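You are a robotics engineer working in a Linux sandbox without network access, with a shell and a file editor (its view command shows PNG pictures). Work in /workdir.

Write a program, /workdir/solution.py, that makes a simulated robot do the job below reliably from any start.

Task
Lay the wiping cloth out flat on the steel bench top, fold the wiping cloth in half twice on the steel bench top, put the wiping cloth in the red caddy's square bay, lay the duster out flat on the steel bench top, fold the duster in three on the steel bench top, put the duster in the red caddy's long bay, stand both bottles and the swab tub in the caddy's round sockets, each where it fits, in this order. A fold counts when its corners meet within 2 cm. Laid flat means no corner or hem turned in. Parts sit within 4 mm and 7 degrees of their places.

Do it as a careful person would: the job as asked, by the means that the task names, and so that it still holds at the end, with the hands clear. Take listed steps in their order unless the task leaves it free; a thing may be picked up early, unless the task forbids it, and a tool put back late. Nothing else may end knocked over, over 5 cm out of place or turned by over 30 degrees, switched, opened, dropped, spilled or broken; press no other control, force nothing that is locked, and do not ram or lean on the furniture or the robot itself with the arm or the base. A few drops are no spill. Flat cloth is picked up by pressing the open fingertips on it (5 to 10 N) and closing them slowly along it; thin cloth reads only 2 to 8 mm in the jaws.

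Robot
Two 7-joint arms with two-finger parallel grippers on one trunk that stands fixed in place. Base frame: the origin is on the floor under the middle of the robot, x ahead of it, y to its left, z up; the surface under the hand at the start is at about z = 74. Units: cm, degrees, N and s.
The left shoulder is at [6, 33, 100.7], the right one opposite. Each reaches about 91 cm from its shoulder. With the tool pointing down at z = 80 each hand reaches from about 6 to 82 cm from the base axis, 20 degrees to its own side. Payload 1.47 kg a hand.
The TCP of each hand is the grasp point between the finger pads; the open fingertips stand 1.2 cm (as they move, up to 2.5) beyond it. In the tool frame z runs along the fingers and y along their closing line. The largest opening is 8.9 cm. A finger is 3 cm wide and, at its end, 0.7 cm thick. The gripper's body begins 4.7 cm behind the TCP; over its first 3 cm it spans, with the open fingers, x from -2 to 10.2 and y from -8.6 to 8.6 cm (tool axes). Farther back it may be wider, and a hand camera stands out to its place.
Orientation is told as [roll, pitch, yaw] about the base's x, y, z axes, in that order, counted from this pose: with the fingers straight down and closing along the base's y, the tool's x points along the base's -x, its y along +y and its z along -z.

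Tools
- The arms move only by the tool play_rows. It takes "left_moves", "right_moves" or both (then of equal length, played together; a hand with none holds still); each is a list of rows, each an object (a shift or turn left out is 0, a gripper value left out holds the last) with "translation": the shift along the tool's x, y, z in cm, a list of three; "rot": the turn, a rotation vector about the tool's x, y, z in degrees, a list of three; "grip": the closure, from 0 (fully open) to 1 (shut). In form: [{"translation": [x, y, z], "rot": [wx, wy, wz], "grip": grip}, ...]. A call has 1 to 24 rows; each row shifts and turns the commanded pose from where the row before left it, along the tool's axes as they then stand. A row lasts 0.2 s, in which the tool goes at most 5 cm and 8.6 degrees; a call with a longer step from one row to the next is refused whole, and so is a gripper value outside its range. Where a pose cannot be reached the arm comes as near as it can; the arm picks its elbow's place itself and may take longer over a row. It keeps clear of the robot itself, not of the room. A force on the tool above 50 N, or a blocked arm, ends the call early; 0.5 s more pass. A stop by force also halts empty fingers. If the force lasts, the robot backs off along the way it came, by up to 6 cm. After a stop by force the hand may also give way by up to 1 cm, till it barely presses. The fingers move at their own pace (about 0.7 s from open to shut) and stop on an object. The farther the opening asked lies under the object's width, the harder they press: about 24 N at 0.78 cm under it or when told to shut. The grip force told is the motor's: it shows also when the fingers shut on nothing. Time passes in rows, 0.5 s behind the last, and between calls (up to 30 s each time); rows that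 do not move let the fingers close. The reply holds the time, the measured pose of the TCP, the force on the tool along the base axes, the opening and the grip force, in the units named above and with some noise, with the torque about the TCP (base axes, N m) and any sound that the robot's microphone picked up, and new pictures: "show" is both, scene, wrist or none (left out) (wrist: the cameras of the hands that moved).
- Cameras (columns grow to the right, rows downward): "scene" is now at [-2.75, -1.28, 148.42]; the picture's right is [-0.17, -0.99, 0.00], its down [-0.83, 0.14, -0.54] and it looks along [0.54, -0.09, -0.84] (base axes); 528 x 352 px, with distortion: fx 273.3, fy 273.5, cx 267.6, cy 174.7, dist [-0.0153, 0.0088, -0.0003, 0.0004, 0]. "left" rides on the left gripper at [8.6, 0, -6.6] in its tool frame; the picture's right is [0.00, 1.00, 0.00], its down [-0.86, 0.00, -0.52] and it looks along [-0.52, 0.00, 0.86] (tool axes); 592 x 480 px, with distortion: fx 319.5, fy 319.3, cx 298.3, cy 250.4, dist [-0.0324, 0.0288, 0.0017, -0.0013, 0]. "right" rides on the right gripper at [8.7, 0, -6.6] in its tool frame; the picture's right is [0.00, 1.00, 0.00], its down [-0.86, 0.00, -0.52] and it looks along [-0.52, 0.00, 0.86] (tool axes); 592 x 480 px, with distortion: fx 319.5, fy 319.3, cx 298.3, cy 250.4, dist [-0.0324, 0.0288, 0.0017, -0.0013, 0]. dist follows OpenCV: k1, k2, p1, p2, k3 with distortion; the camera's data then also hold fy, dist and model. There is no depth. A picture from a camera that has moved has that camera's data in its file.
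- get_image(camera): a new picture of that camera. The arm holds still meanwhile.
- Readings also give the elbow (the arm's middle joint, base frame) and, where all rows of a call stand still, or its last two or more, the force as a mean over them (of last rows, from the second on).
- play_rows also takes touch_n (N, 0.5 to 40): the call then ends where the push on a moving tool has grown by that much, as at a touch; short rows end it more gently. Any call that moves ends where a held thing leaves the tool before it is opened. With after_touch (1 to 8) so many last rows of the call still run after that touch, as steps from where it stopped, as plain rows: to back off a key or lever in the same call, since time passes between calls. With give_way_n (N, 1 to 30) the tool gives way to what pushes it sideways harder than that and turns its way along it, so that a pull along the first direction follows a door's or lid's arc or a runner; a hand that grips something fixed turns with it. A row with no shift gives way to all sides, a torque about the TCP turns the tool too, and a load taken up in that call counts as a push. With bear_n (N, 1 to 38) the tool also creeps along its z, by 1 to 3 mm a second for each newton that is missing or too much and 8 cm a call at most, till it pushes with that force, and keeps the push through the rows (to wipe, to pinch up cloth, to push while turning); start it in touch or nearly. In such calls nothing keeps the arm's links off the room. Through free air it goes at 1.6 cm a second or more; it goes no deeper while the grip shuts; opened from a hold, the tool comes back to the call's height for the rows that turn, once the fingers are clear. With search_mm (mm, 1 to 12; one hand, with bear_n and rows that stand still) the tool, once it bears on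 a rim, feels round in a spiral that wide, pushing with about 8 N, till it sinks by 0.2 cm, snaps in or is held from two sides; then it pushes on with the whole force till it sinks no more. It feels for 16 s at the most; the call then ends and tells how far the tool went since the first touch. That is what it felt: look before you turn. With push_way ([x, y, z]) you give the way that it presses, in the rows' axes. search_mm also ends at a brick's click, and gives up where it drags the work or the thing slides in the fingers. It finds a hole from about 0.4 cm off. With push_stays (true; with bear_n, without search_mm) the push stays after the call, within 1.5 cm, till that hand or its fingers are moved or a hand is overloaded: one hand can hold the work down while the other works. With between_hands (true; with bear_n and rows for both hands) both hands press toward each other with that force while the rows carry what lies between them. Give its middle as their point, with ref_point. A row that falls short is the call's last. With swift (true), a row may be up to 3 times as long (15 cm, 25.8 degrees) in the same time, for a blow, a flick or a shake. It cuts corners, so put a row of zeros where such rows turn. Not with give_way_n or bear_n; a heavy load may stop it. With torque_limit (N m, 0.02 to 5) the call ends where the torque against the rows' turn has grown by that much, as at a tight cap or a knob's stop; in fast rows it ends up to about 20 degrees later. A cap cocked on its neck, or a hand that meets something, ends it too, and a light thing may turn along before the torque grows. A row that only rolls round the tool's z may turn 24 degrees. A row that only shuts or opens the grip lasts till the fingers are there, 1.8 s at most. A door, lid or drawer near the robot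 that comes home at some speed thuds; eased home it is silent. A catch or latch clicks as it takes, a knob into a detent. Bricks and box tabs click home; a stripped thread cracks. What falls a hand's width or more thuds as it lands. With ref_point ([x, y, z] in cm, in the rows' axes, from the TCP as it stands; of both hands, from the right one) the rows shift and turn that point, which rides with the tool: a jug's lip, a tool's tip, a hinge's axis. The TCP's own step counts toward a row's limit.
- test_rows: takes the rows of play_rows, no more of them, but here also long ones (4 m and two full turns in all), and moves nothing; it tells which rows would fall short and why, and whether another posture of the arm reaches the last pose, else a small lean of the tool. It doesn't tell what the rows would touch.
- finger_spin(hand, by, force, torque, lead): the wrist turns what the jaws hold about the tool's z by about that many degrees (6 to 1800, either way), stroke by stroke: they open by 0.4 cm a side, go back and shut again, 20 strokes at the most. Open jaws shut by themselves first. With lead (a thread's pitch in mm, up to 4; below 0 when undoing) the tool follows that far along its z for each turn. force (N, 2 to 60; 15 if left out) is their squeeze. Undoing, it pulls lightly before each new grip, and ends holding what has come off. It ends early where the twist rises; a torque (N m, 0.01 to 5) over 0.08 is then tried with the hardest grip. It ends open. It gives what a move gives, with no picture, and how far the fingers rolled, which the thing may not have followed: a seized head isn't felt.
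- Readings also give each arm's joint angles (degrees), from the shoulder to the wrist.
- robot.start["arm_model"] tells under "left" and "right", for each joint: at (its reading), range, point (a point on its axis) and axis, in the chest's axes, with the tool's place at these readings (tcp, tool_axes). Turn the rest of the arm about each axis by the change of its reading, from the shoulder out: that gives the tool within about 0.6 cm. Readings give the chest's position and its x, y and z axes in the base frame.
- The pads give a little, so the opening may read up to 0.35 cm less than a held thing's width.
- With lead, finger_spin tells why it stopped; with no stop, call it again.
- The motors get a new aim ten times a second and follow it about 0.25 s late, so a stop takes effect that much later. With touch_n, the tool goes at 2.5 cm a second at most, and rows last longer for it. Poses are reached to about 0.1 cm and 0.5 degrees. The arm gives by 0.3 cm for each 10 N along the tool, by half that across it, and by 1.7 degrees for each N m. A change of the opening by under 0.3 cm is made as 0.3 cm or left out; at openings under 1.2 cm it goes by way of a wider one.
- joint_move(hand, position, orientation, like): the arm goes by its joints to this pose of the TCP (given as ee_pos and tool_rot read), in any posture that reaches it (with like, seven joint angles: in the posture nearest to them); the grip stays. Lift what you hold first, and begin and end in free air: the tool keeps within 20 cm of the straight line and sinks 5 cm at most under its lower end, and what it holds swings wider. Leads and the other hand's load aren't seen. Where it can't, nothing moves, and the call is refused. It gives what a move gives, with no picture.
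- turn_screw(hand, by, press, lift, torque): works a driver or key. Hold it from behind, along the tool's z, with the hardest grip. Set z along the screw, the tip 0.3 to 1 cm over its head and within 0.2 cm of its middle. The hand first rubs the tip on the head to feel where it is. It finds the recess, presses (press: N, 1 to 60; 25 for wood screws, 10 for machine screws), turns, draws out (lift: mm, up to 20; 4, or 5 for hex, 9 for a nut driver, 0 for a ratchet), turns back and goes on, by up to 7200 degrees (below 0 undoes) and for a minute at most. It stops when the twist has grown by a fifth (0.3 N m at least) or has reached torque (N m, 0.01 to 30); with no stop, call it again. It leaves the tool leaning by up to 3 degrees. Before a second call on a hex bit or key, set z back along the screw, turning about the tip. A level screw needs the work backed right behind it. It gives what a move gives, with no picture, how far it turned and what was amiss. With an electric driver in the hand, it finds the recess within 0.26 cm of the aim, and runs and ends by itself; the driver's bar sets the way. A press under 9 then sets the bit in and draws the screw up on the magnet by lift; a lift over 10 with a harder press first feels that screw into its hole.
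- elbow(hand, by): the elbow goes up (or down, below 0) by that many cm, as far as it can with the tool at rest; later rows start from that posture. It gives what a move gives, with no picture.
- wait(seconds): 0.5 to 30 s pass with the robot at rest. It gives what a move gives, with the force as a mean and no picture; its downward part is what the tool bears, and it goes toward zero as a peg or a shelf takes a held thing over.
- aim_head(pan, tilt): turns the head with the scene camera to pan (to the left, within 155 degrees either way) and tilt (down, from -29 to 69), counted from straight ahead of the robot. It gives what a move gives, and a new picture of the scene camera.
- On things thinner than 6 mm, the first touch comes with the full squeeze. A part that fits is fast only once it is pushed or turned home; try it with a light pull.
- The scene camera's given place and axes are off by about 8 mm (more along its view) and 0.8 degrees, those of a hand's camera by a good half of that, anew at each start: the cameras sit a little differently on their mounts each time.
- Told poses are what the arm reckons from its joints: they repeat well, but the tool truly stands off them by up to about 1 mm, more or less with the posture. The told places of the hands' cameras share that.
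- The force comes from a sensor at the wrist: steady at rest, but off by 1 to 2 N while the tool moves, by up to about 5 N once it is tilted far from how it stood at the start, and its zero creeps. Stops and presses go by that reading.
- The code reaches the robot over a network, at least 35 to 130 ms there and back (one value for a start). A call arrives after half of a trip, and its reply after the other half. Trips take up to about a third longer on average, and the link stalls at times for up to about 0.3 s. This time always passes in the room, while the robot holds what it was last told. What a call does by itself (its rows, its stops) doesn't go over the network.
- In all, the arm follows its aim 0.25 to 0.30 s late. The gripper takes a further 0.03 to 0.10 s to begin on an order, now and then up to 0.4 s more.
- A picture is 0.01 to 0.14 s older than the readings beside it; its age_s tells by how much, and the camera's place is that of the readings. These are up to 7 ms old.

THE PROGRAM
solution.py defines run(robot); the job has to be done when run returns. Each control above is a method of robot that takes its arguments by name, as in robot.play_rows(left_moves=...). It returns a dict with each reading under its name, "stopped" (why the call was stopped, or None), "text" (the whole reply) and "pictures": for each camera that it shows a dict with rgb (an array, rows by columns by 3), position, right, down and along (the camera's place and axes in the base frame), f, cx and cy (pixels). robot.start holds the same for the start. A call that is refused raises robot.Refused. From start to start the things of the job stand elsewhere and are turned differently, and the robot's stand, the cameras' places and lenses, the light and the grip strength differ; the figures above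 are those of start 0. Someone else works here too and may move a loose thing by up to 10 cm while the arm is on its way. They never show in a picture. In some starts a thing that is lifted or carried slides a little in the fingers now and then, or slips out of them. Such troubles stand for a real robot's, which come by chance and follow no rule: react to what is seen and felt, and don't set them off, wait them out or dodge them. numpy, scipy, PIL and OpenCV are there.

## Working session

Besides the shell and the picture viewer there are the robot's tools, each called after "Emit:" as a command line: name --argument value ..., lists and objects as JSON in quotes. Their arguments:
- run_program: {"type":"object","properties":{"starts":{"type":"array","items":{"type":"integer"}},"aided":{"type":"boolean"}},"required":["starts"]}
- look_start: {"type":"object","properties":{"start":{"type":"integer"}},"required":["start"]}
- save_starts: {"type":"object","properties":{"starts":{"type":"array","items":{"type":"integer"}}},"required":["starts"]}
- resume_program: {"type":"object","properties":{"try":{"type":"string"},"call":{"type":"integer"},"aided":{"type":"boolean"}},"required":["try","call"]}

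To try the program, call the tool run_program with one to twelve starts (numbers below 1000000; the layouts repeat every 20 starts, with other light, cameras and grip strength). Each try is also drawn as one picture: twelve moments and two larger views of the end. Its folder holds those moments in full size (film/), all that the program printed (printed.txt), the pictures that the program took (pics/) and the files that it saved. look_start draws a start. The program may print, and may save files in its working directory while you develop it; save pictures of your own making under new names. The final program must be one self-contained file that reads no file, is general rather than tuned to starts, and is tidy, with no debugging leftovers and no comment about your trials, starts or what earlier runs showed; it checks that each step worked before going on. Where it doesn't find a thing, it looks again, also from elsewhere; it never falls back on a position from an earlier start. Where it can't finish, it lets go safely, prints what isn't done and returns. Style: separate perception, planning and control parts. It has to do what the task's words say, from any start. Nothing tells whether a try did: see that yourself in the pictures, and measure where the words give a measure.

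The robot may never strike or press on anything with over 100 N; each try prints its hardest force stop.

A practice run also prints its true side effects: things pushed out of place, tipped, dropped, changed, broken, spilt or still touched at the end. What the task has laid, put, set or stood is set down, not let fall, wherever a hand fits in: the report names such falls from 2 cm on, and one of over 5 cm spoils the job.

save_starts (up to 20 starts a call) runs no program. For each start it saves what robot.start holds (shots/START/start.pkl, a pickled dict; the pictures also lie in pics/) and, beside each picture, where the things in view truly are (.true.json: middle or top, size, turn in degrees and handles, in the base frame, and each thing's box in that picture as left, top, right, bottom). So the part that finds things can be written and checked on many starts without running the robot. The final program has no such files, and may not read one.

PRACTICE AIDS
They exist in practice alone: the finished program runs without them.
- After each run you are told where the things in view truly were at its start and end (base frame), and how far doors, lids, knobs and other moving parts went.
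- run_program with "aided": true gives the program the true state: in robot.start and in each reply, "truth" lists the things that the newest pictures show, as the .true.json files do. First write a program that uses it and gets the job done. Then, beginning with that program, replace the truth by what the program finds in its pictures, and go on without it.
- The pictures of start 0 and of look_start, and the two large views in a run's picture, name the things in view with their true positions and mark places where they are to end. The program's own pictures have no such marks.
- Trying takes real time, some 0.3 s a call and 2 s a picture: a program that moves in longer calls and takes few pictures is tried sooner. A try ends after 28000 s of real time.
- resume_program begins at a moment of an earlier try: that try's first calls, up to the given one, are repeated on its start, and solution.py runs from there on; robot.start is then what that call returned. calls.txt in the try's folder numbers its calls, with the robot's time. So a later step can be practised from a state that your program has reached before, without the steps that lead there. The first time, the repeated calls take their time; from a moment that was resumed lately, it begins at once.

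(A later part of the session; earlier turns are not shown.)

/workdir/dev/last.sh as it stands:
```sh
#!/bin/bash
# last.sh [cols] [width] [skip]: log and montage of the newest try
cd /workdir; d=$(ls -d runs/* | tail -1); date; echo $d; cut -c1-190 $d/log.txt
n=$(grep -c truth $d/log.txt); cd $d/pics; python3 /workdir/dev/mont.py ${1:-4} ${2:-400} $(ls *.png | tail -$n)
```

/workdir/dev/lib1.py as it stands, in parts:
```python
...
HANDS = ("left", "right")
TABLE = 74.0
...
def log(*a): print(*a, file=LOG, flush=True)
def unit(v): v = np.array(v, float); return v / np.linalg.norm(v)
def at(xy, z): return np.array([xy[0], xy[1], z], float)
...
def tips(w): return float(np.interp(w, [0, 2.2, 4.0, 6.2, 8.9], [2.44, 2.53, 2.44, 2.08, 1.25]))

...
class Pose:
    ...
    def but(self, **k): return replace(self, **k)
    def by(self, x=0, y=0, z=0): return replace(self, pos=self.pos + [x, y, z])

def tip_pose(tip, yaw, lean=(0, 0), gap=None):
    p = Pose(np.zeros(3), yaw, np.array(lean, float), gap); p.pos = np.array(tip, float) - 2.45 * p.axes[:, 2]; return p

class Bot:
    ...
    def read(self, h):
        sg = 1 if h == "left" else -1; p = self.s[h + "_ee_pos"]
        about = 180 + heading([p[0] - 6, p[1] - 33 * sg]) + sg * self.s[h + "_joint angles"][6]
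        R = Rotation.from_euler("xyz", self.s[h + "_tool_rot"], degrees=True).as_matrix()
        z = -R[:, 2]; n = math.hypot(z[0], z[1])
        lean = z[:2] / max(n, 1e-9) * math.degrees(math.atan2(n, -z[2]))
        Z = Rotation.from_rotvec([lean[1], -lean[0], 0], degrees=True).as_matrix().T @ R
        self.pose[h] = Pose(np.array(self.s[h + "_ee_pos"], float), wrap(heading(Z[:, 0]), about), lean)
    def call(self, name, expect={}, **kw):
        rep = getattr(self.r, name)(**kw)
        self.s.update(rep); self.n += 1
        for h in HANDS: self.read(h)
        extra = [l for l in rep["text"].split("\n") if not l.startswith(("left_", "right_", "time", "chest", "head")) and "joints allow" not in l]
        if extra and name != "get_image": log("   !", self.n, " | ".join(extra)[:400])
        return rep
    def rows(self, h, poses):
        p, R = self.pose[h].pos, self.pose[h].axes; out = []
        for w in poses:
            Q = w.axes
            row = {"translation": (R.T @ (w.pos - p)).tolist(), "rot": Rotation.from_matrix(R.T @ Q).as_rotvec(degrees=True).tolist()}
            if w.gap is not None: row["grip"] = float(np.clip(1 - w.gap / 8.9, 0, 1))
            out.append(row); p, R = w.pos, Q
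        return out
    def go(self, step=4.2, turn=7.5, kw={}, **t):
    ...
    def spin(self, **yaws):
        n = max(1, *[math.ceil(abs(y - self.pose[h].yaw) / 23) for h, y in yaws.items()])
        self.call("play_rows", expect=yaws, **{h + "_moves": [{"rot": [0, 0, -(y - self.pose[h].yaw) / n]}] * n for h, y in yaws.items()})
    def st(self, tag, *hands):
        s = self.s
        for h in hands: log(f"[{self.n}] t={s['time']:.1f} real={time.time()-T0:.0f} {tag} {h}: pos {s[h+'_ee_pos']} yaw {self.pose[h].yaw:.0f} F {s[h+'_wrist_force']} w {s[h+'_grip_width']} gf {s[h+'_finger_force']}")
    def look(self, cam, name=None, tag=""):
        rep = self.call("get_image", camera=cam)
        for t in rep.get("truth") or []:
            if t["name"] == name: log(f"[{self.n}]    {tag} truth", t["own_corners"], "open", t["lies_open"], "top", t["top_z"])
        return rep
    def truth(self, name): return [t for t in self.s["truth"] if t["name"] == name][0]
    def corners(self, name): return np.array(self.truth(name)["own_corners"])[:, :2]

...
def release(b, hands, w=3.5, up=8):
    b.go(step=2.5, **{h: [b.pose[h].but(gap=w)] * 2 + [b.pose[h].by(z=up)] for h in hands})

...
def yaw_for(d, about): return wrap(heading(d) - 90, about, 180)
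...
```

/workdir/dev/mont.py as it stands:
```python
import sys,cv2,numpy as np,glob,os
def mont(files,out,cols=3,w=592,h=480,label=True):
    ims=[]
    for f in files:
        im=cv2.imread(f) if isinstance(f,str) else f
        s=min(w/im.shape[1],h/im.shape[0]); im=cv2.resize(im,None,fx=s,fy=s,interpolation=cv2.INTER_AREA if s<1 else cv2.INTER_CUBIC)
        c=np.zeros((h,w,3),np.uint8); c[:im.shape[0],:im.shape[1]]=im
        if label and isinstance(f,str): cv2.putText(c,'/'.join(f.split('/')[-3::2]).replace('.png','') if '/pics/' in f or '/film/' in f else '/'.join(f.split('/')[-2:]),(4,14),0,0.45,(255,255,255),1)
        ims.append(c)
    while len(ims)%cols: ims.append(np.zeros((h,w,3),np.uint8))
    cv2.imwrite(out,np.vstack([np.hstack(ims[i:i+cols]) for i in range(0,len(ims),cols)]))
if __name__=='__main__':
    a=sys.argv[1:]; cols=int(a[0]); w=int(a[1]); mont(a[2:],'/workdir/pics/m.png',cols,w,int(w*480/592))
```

View /workdir/pics/m.png

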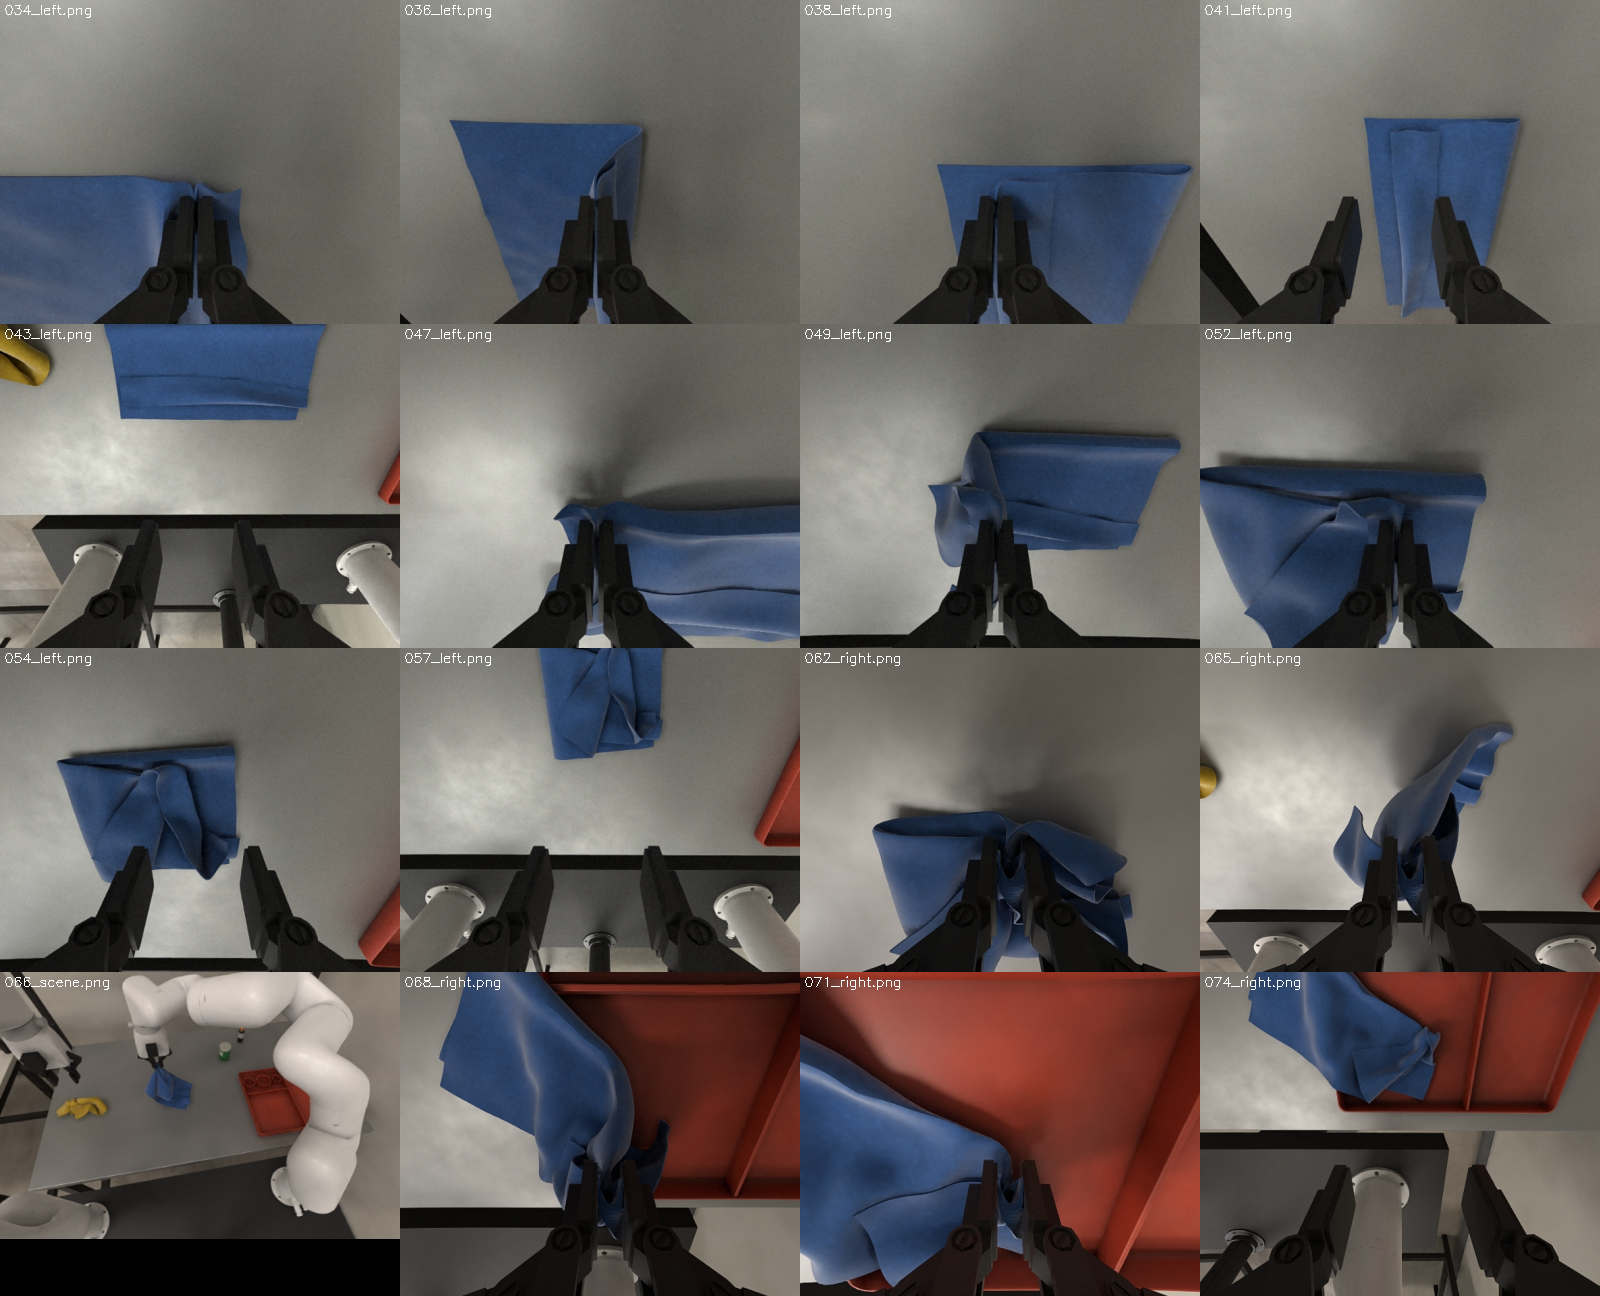

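```bash
cd /workdir; cat >> dev/lib1.py <<'EOF'

def pin(b, spots, w=3.0, force=7, n=4, hover=82, layers=1, slide=0.0):
    """spots: hand -> Pose with the fingertips' middle in pos[:2]"""
    low = {}
    for h, p in spots.items():
        z = TABLE + 0.4 + 0.2 * layers + 1.5 * math.sin(math.radians(np.linalg.norm(p.lean))) + tips(w) - 2.45
        low[h] = tip_pose(at(p.pos, z), p.yaw, p.lean, w)
    b.go(**{h: [p.by(z=hover - 77), p] for h, p in low.items()})
    g = 1 - w / 8.9; rows = {}
    for h in spots:
        rows[h + "_moves"] = [{}] * 3 + [{"grip": g + (1 - g) * i / n, "translation": [0, slide / n, 0]} for i in range(1, n + 1)] + [{"grip": 1}] * 2
    b.call("play_rows", bear_n=force, **rows)
    b.st("pinched", *spots)
def lay_path(p, d, hang, yaw, lean=(0, 0), end=0.5, extra=2.0):
    """tips from over the touch-down point to p"""
    s = p - d * (hang + extra)
    return [tip_pose(at(s, TABLE + hang + 1.0), yaw, lean), tip_pose(at(s + d * 4, TABLE + hang - 2), yaw, lean), tip_pose(at(p - d * 1.5, TABLE + end + 1), yaw, lean), tip_pose(at(p, TABLE + end), yaw, lean)]
EOF
cat > dev/e6.py <<'EOF'
def run(robot):
    b = Bot(robot); N = "wiping cloth"
    C = b.corners(N)
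    b.call("joint_move", hand="right", position=[45, -25, 100], orientation=[0, 0, 90], like=[10, 0, 0, 120, 0, 60, 100])
    b.call("joint_move", hand="left", position=[50, 25, 100], orientation=[0, 0, -90], like=[10, 0, 0, 120, 0, 60, 100])
    ex = unit(C[3] - C[0] + C[2] - C[1]); ey = unit(C[0] - C[1] + C[3] - C[2])
    M = {"left": (C[0] + C[3]) / 2 - 1.8 * ey, "right": (C[1] + C[2]) / 2 + 1.8 * ey}; Y = {"left": yaw_for(ex, 270), "right": yaw_for(ex, 90)}
    pin(b, {h: Pose(M[h], Y[h]) for h in M}); b.look("left", N, "pinched")
    A = {h: lay_path(M[h] - 14 * ex, -ex, 13.5, Y[h]) for h in M}
    b.go(step=2.5, **{h: [A[h][0]] * 3 for h in M}); b.look("left", N, "lifted")
    b.go(step=2, **{h: A[h][1:] for h in M}); b.look("left", N, "down")
    release(b, HANDS, 4); b.look("left", N, "released")
    b.go(left=Pose(at([50, 5], 105), 180), right=Pose(at([40, -30], 100), 180)); b.look("left", N, "fold 1")
    log("CALL", b.n)
    for w, force, n in [(4, 7, 4), (4, 12, 8), (6.5, 7, 6), (6.5, 12, 12)]:
        C = b.corners(N); c = np.array(b.truth(N)["centre"][:2])
        pin(b, {"left": Pose(c, yaw_for(ey, 180))}, w=w, force=force, n=n, layers=2)
        b.go(left=b.pose["left"].by(z=3), step=2); b.st(f"w {w} F {force}", "left"); b.look("left", N, "lifted")
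        b.go(left=b.pose["left"].by(z=-2.8), step=2); release(b, ["left"], w + 2); b.look("left", N, "released")
EOF
cat dev/lib1.py dev/e6.py > solution.py
```

```text
(no output)
```

Emit:
resume_program --try "004_start0" --call 19 --aided true

```text
start 0: the program ran to its end; ended at 127 s after 41 calls; force stops 0; side effects: none; picture: runs/009_start0/film.png
truly, at the start (base frame, cm): wiping cloth middle [32.4, 20.4, 75.8], its own corners [[28.6, 28.5, 74.2], [30.3, 18.9, 74.1], [39.1, 6.9, 74.1], [39.1, 27.9, 74.1]], 34% lying open; steel bench top top [56.0, -10.0, 74.0], turned -90.0 degrees; red caddy's square bay top [34.4, -38.0, 74.4], turned -90.0 degrees; duster middle [56.7, 19.1, 75.8], its own corners [[55.7, 29.6, 74.5], [56.5, 20.4, 74.1], [58.2, 7.1, 74.1], [54.9, 22.5, 77.9]], 24% lying open; red caddy's long bay top [40.5, -54.1, 74.4], turned -90.0 degrees; degreaser bottle middle [67.1, -54.5, 79.8], turned -174.0 degrees; swab tub middle [69.4, -25.1, 77.8], turned 173.0 degrees; primer bottle middle [79.9, -36.3, 79.0], turned -106.0 degrees; caddy middle [40.5, -44.5, 75.5], turned -90.0 degrees
truly, at the end (base frame, cm): wiping cloth middle [50.2, -1.2, 74.9], its own corners [[41.1, 10.9, 74.1], [50.8, -9.8, 74.6], [49.6, -16.0, 74.1], [64.9, 5.9, 74.1]], 52% lying open; steel bench top top [56.0, -10.0, 74.0], turned -90.0 degrees; red caddy's square bay top [34.4, -38.0, 74.4], turned -90.0 degrees; duster middle [50.8, 40.4, 76.0], its own corners [[50.6, 51.4, 74.4], [47.9, 41.6, 74.1], [52.4, 33.8, 74.2], [48.9, 44.2, 77.5]], 20% lying open; red caddy's long bay top [40.5, -54.1, 74.4], turned -90.0 degrees; swab tub middle [69.4, -25.1, 77.8], turned 173.0 degrees; primer bottle middle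 [79.9, -36.3, 79.0], turned -106.0 degrees; caddy middle [40.5, -44.5, 75.5], turned -90.0 degrees
```

```bash
/workdir/dev/last.sh 5 320
```

```text
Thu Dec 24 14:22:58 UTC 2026
runs/009_start0
[4] t=64.8 real=35 pinched left: pos [53.34, 17.62, 76.59] yaw 268 F [-0.8, 0.5, 5.8] w 0.0 gf 6.2
[4] t=64.8 real=35 pinched right: pos [53.88, -7.76, 76.56] yaw 88 F [-0.3, -1.3, 7.5] w 0.19 gf 23.7
[5]    pinched truth [[40.0, 20.0, 74.1], [41.0, -9.7, 74.1], [67.0, -10.8, 74.1], [67.8, 18.6, 74.1]] open 0.93 top 75.2
[7]    lifted truth [[39.8, 11.9, 74.1], [55.5, -10.8, 75.0], [58.2, -15.8, 76.8], [68.4, 11.5, 74.1]] open 0.62 top 88.5
[9]    down truth [[39.9, 13.2, 74.2], [51.1, -10.2, 74.5], [49.0, -16.9, 74.1], [66.3, 6.4, 74.1]] open 0.63 top 77.4
[11]    released truth [[39.9, 13.2, 74.2], [51.5, -10.0, 74.1], [49.6, -17.0, 74.1], [66.4, 6.4, 74.1]] open 0.63 top 77.6
[13]    fold 1 truth [[39.9, 13.2, 74.2], [51.5, -10.0, 74.1], [49.6, -17.0, 74.1], [66.4, 6.4, 74.1]] open 0.63 top 77.6
CALL 13
[15] t=82.4 real=88 pinched left: pos [50.14, -1.09, 76.79] yaw 181 F [1.1, 0.7, 7.4] w 0.29 gf 7.1
[16] t=83.5 real=93 w 4 F 7 left: pos [49.96, -0.93, 79.31] yaw 181 F [-0.1, -0.2, -0.1] w 0.26 gf 6.3
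[17]    lifted truth [[41.3, 13.6, 74.1], [51.6, -9.8, 75.0], [50.5, -14.4, 74.1], [65.6, 5.2, 74.1]] open 0.54 top 78.0
[20]    released truth [[41.0, 13.7, 74.1], [51.4, -10.0, 74.5], [48.5, -16.4, 74.1], [66.2, 5.6, 74.1]] open 0.6 top 76.9
[22] t=92.9 real=125 pinched left: pos [50.39, -1.24, 76.73] yaw 180 F [-0.8, -0.6, 11.4] w 0.58 gf 16.9
   short left [50.4 -1.2 79.7] 180 [50.15 -0.86 78.88] 181
[23] t=94.0 real=130 w 4 F 12 left: pos [50.15, -0.86, 78.88] yaw 181 F [-0.2, 0.1, -0.1] w 0.45 gf 14.7
[24]    lifted truth [[41.7, 12.4, 74.1], [51.4, -9.9, 74.9], [49.2, -15.3, 74.1], [64.9, 5.6, 74.1]] open 0.52 top 78.8
[27]    released truth [[42.3, 13.8, 74.1], [51.5, -10.0, 74.3], [48.0, -16.7, 74.1], [65.3, 6.1, 74.1]] open 0.58 top 77.2
[29] t=103.9 real=162 pinched left: pos [50.58, -1.34, 76.77] yaw 181 F [1.1, -1.6, 7.4] w 0.45 gf 14.4
[30] t=105.0 real=167 w 6.5 F 7 left: pos [50.37, -1.04, 79.15] yaw 181 F [0.2, -0.1, -0.1] w 0.38 gf 24.0
[31]    lifted truth [[42.4, 10.9, 74.1], [51.6, -7.4, 74.7], [52.4, -12.1, 74.1], [64.2, 5.2, 74.1]] open 0.43 top 80.7
[34]    released truth [[42.0, 13.4, 74.1], [50.7, -10.3, 74.7], [49.5, -16.1, 74.1], [65.8, 5.7, 74.1]] open 0.57 top 77.9
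[36] t=120.3 real=224 pinched left: pos [50.61, -1.4, 76.68] yaw 181 F [0.9, -2.2, 11.6] w 0.64 gf 6.2
   short left [50.6 -1.4 79.7] 181 [50.32 -1.04 78.75] 181
[37] t=122.0 real=231 w 6.5 F 12 left: pos [50.32, -1.04, 78.75] yaw 181 F [0.2, 0.0, -0.3] w 0.35 gf 23.7
[38]    lifted truth [[41.6, 9.7, 74.1], [51.4, -7.8, 74.7], [52.4, -12.4, 74.1], [64.0, 5.4, 74.1]] open 0.43 top 80.7
   short left [50.5 -1.2 84.7] 181 [50.33 -1.01 83.89] 181
[41]    released truth [[41.1, 10.9, 74.1], [50.8, -9.8, 74.6], [49.6, -16.0, 74.1], [64.9, 5.9, 74.1]] open 0.52 top 78.3
```

View /workdir/pics/m.png

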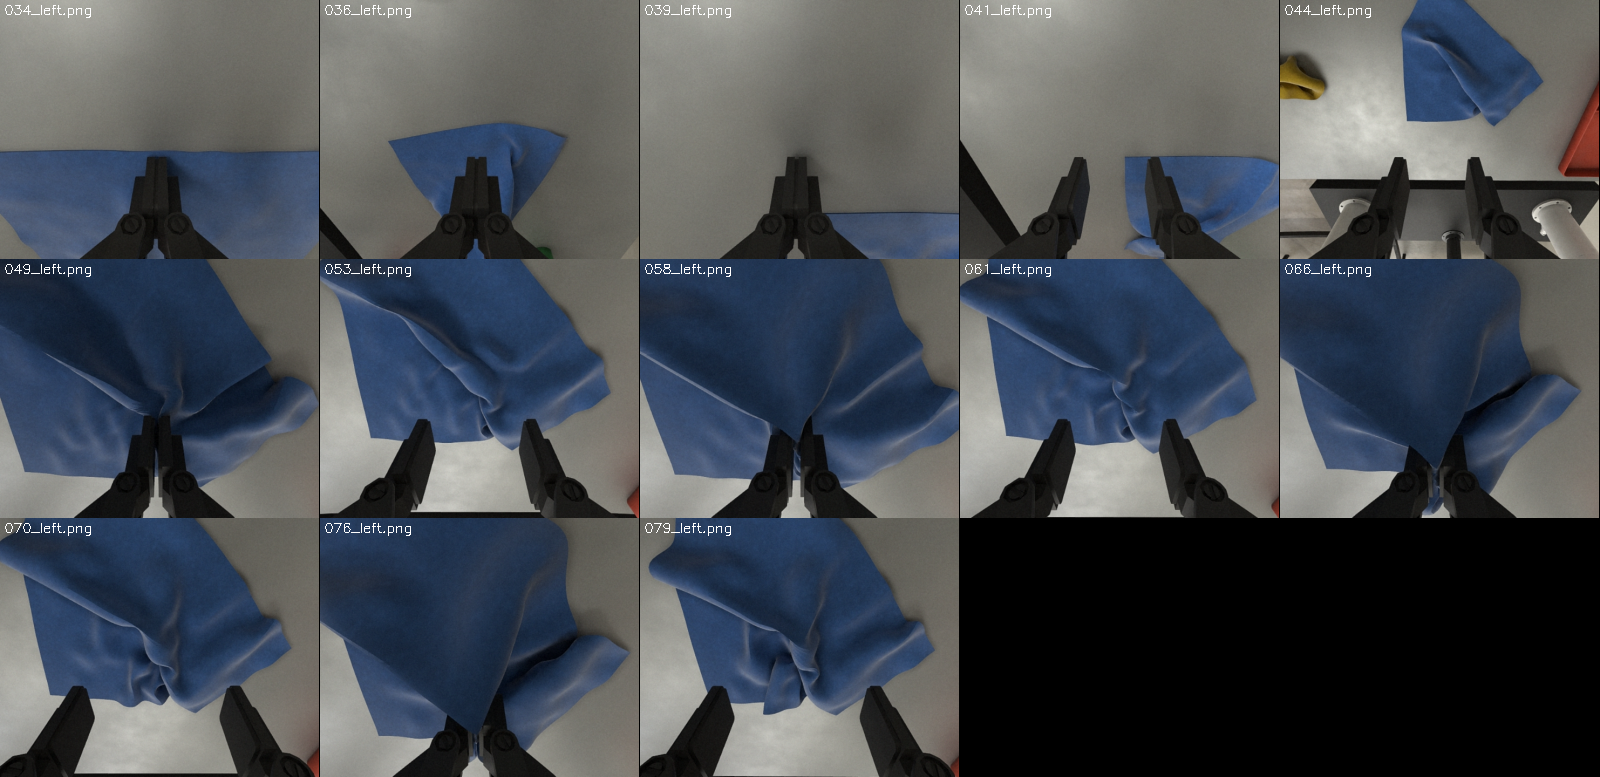

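```bash
cd /workdir; python3 - <<'EOF'
s=open('dev/e6.py').read()
s=s[:s.index("    for w, force, n in")]
s=s.replace("""pin(b, {h: Pose(M[h], Y[h]) for h in M}); b.look("left", N, "pinched")""","""pin(b, {h: Pose(M[h], Y[h]) for h in M}, w=4.5); b.look("left", N, "pinched")""").replace("13.5","12.6")
open('dev/e6.py','w').write(s)
EOF
cat dev/lib1.py dev/e6.py > solution.py
```

```text
(no output)
```

Emit:
resume_program --try "004_start0" --call 19 --aided true

```text
start 0: the program ran to its end; ended at 77 s after 13 calls; force stops 0; side effects: none; picture: runs/010_start0/film.png
truly, at the start (base frame, cm): wiping cloth middle [32.4, 20.4, 75.8], its own corners [[28.6, 28.5, 74.2], [30.3, 18.9, 74.1], [39.1, 6.9, 74.1], [39.1, 27.9, 74.1]], 34% lying open; steel bench top top [56.0, -10.0, 74.0], turned -90.0 degrees; red caddy's square bay top [34.4, -38.0, 74.4], turned -90.0 degrees; duster middle [56.7, 19.1, 75.8], its own corners [[55.7, 29.6, 74.5], [56.5, 20.4, 74.1], [58.2, 7.1, 74.1], [54.9, 22.5, 77.9]], 24% lying open; red caddy's long bay top [40.5, -54.1, 74.4], turned -90.0 degrees; degreaser bottle middle [67.1, -54.5, 79.8], turned -174.0 degrees; swab tub middle [69.4, -25.1, 77.8], turned 173.0 degrees; primer bottle middle [79.9, -36.3, 79.0], turned -106.0 degrees; caddy middle [40.5, -44.5, 75.5], turned -90.0 degrees
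truly, at the end (base frame, cm): wiping cloth middle [46.2, 5.6, 74.3], its own corners [[51.7, 21.1, 74.1], [50.3, -7.2, 74.1], [52.3, -9.3, 74.1], [54.3, 19.0, 74.1]], 53% lying open; steel bench top top [56.0, -10.0, 74.0], turned -90.0 degrees; red caddy's square bay top [34.4, -38.0, 74.4], turned -90.0 degrees; duster middle [50.8, 40.4, 76.0], its own corners [[50.6, 51.4, 74.4], [47.9, 41.6, 74.1], [52.4, 33.8, 74.2], [48.9, 44.2, 77.5]], 20% lying open; red caddy's long bay top [40.5, -54.1, 74.4], turned -90.0 degrees; swab tub middle [69.4, -25.1, 77.8], turned 173.0 degrees; primer bottle middle [79.9, -36.3, 79.0], turned -106.0 degrees; caddy middle [40.5, -44.5, 75.5], turned -90.0 degrees
```

```bash
/workdir/dev/last.sh 5 320
```

```text
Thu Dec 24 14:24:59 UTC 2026
runs/010_start0
[4] t=65.2 real=38 pinched left: pos [53.33, 17.73, 76.62] yaw 268 F [-1.6, 0.8, 7.6] w 0.29 gf 4.9
[4] t=65.2 real=38 pinched right: pos [53.79, -7.82, 76.57] yaw 88 F [1.0, -0.6, 5.8] w 0.32 gf 3.3
[5]    pinched truth [[41.5, 20.5, 74.1], [41.1, -9.0, 74.1], [66.8, -10.3, 74.1], [66.7, 19.1, 74.1]] open 0.9 top 76.3
[7]    lifted truth [[55.2, 20.3, 75.5], [52.9, -8.5, 74.2], [55.4, -10.7, 74.3], [58.6, 18.4, 74.1]] open 0.17 top 88.6
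[9]    down truth [[50.8, 21.5, 74.1], [50.3, -7.2, 74.1], [52.3, -9.3, 74.1], [53.8, 19.4, 74.1]] open 0.51 top 75.9
[11]    released truth [[51.7, 21.1, 74.1], [50.3, -7.2, 74.1], [52.3, -9.3, 74.1], [54.3, 19.0, 74.1]] open 0.53 top 75.7
[13]    fold 1 truth [[51.7, 21.1, 74.1], [50.3, -7.2, 74.1], [52.3, -9.3, 74.1], [54.3, 19.0, 74.1]] open 0.53 top 75.7
CALL 13
```

View /workdir/pics/m.png

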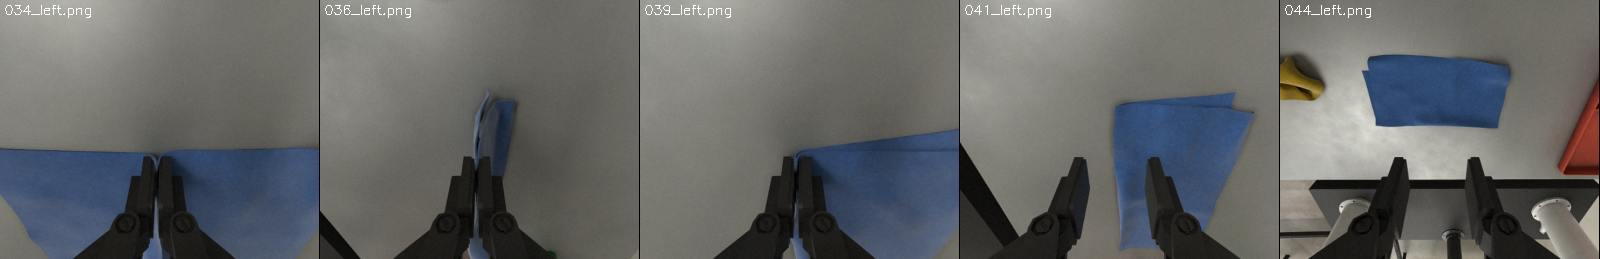

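```bash
cd /workdir; tail -3 runs/010_start0/calls.txt; cat > dev/e7.py <<'EOF'
def run(robot):
    b = Bot(robot); N = "wiping cloth"
    for c, yaw, w, force, n in [((46, 14), 180, 4.5, 7, 4), ((46, -3), 180, 4.5, 15, 4), ((46, 6), 180, 7.5, 7, 6), ((46, -3), 90, 7.5, 15, 6), ((46, 13), 90, 4.5, 3, 4)]:
        pin(b, {"left": Pose(np.array(c, float), yaw)}, w=w, force=force, n=n, layers=2)
        b.go(left=b.pose["left"].by(z=3), step=2); b.st(f"w {w} F {force}", "left"); b.look("left", N, "lifted")
        b.go(left=b.pose["left"].by(z=-2.6), step=2); release(b, ["left"], w + 1.3, 5)
    b.go(left=Pose(at([50, 5], 105), 180)); b.look("left", N, "end")
EOF
cat dev/lib1.py dev/e7.py > solution.py
```

```text
30 73.2 s get_image
31 76.5 s play_rows
32 76.7 s get_image
```

Emit:
resume_program --try "010_start0" --call 32 --aided true

```text
start 0: the program ran to its end; ended at 150 s after 32 calls; force stops 0; side effects: none; picture: runs/011_start0/film.png
truly, at the start (base frame, cm): wiping cloth middle [32.4, 20.4, 75.8], its own corners [[28.6, 28.5, 74.2], [30.3, 18.9, 74.1], [39.1, 6.9, 74.1], [39.1, 27.9, 74.1]], 34% lying open; steel bench top top [56.0, -10.0, 74.0], turned -90.0 degrees; red caddy's square bay top [34.4, -38.0, 74.4], turned -90.0 degrees; duster middle [56.7, 19.1, 75.8], its own corners [[55.7, 29.6, 74.5], [56.5, 20.4, 74.1], [58.2, 7.1, 74.1], [54.9, 22.5, 77.9]], 24% lying open; red caddy's long bay top [40.5, -54.1, 74.4], turned -90.0 degrees; degreaser bottle middle [67.1, -54.5, 79.8], turned -174.0 degrees; swab tub middle [69.4, -25.1, 77.8], turned 173.0 degrees; primer bottle middle [79.9, -36.3, 79.0], turned -106.0 degrees; caddy middle [40.5, -44.5, 75.5], turned -90.0 degrees
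truly, at the end (base frame, cm): wiping cloth middle [47.1, 4.2, 74.6], its own corners [[53.4, 17.9, 74.1], [53.2, -8.4, 74.1], [54.6, -8.9, 74.1], [54.6, 15.7, 74.1]], 46% lying open; steel bench top top [56.0, -10.0, 74.0], turned -90.0 degrees; red caddy's square bay top [34.4, -38.0, 74.4], turned -90.0 degrees; duster middle [50.8, 40.4, 76.0], its own corners [[50.6, 51.4, 74.4], [47.9, 41.6, 74.1], [52.4, 33.8, 74.2], [48.9, 44.2, 77.5]], 20% lying open; red caddy's long bay top [40.5, -54.1, 74.4], turned -90.0 degrees; swab tub middle [69.4, -25.1, 77.8], turned 173.0 degrees; primer bottle middle [79.9, -36.3, 79.0], turned -106.0 degrees; caddy middle [40.5, -44.5, 75.5], turned -90.0 degrees
```

```bash
/workdir/dev/last.sh 3 400
```

```text
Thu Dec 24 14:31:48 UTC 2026
runs/011_start0
[2] t=86.8 real=115 pinched left: pos [46.17, 13.96, 76.64] yaw 180 F [-0.2, -0.4, 7.2] w 0.26 gf 6.1
[3] t=87.9 real=120 w 4.5 F 7 left: pos [45.93, 14.04, 79.35] yaw 180 F [-0.1, 0.1, -0.1] w 0.26 gf 6.1
[4]    lifted truth [[51.4, 21.8, 74.1], [52.4, -7.3, 74.1], [52.9, -8.4, 74.1], [53.0, 19.1, 74.1]] open 0.49 top 78.2
[8] t=97.1 real=147 pinched left: pos [46.43, -3.4, 76.72] yaw 180 F [-1.0, -0.4, 15.8] w 1.12 gf 24.1
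   short left [46.4 -3.4 79.7] 180 [46.07 -2.98 78.6 ] 180
[9] t=98.2 real=151 w 4.5 F 15 left: pos [46.07, -2.98, 78.6] yaw 180 F [0.0, 0.3, 0.2] w 1.09 gf 23.8
[10]    lifted truth [[52.0, 20.3, 74.1], [52.3, -6.7, 74.1], [52.6, -7.2, 74.1], [54.3, 18.1, 74.1]] open 0.46 top 77.8
   short left [46.1 -3.  76. ] 180 [46.26 -3.23 76.74] 180
[14] t=113.0 real=205 pinched left: pos [46.11, 5.95, 76.68] yaw 180 F [-0.6, 1.6, 7.0] w 0.51 gf 4.0
[15] t=114.1 real=210 w 7.5 F 7 left: pos [45.91, 5.99, 79.2] yaw 180 F [0.2, 0.0, -0.3] w 0.48 gf 3.0
[16]    lifted truth [[52.2, 16.1, 74.1], [53.2, -6.1, 74.1], [54.0, -6.4, 74.1], [54.7, 13.7, 74.1]] open 0.38 top 80.0
[20] t=125.8 real=246 pinched left: pos [46.25, -3.42, 76.68] yaw 90 F [-0.5, -1.8, 14.6] w 0.9 gf 22.2
   short left [46.2 -3.4 79.7] 90 [46.07 -3.08 78.65] 90
[21] t=126.9 real=251 w 7.5 F 15 left: pos [46.07, -3.08, 78.65] yaw 90 F [0.2, 0.0, -0.2] w 0.67 gf 17.1
[22]    lifted truth [[52.2, 18.3, 74.1], [49.8, -8.6, 74.1], [50.5, -8.5, 74.1], [54.8, 15.9, 74.1]] open 0.38 top 79.4
[26] t=141.6 real=298 pinched left: pos [46.1, 12.95, 76.68] yaw 90 F [-0.1, 0.1, 2.9] w 0.26 gf 11.0
[27] t=142.6 real=302 w 4.5 F 3 left: pos [46.04, 12.99, 79.47] yaw 90 F [0.3, 0.0, 0.0] w 0.26 gf 11.4
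[28]    lifted truth [[52.4, 18.2, 74.1], [53.2, -8.4, 74.1], [54.6, -8.9, 74.1], [51.6, 16.6, 74.5]] open 0.43 top 78.5
[32]    end truth [[53.4, 17.9, 74.1], [53.2, -8.4, 74.1], [54.6, -8.9, 74.1], [54.6, 15.7, 74.1]] open 0.46 top 76.6
```

View /workdir/pics/m.png

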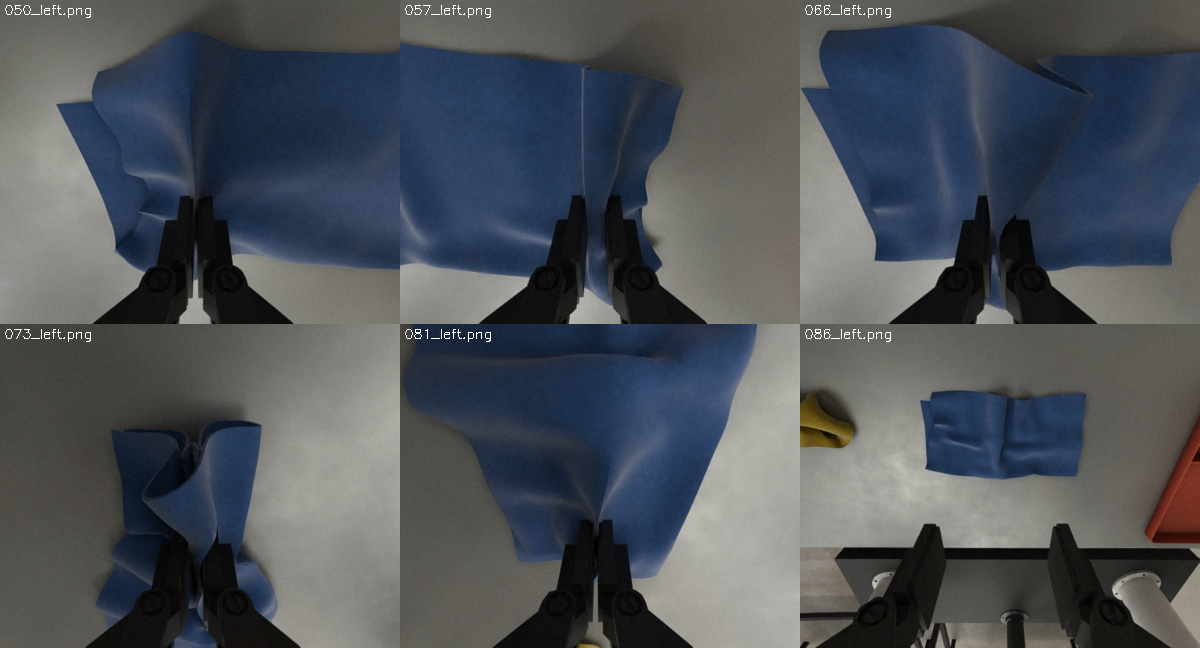

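```bash
cd /workdir; cat > dev/e8.py <<'EOF'
def run(robot):
    b = Bot(robot); shots = []
    def shot(cam, tag):
        rep = b.look(cam); shots.append(dict(tag=tag, cam=cam, pic=rep["pictures"][cam], truth=rep["truth"], pose=(b.pose[cam].pos, b.pose[cam].yaw, b.pose[cam].lean) if cam != "scene" else None))
        log(tag, b.s["time"], b.s["left_joint angles"], b.s["right_joint angles"], b.s["right_elbow"])
    bench = np.array(b.truth("steel bench top")["top"][:2]); c = bench + [-15.5, -34.5]
    b.go(right=b.pose["right"].but(pos=at(c + [0, 4], 112)), left=Pose(at([42, max(30, c[1] + 55)], 112), 20))
    b.spin(right=70, left=180); shot("right", "cal"); shot("left", "cloth")
    b.spin(right=180); shot("right", "cal")
    b.go(right=Pose(at(c + [8, 0], 104), 180)); shot("right", "cal")
    b.spin(right=290); b.go(right=Pose(at(c + [0, 2], 112), 290)); shot("right", "cal")
    b.spin(right=180); b.go(right=Pose(at(c + [12, 0], 108), 180, (25, 0))); shot("right", "far180")
    b.go(right=Pose(at(c + [6, 0], 108), 180)); b.spin(right=30)
    b.go(right=Pose(at(c + [14, 4], 104), 30, (15, 0))); shot("right", "far30")
    b.go(right=Pose(at([26, c[1] - 8], 110), 60), left=Pose(at(c + [2, 30], 110), 180, (0, -20))); shot("left", "cal")
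    b.go(left=Pose(at(c + [2, 30], 110), 270, (0, -20))); shot("left", "cal")
    b.go(left=Pose(at([30, 45], 110), 180)); shot("scene", "scene")
    pickle.dump(dict(start=robot.start, shots=shots), open("shots.pkl", "wb"))
EOF
cat dev/lib1.py dev/e8.py > solution.py
```

```text
(no output)
```

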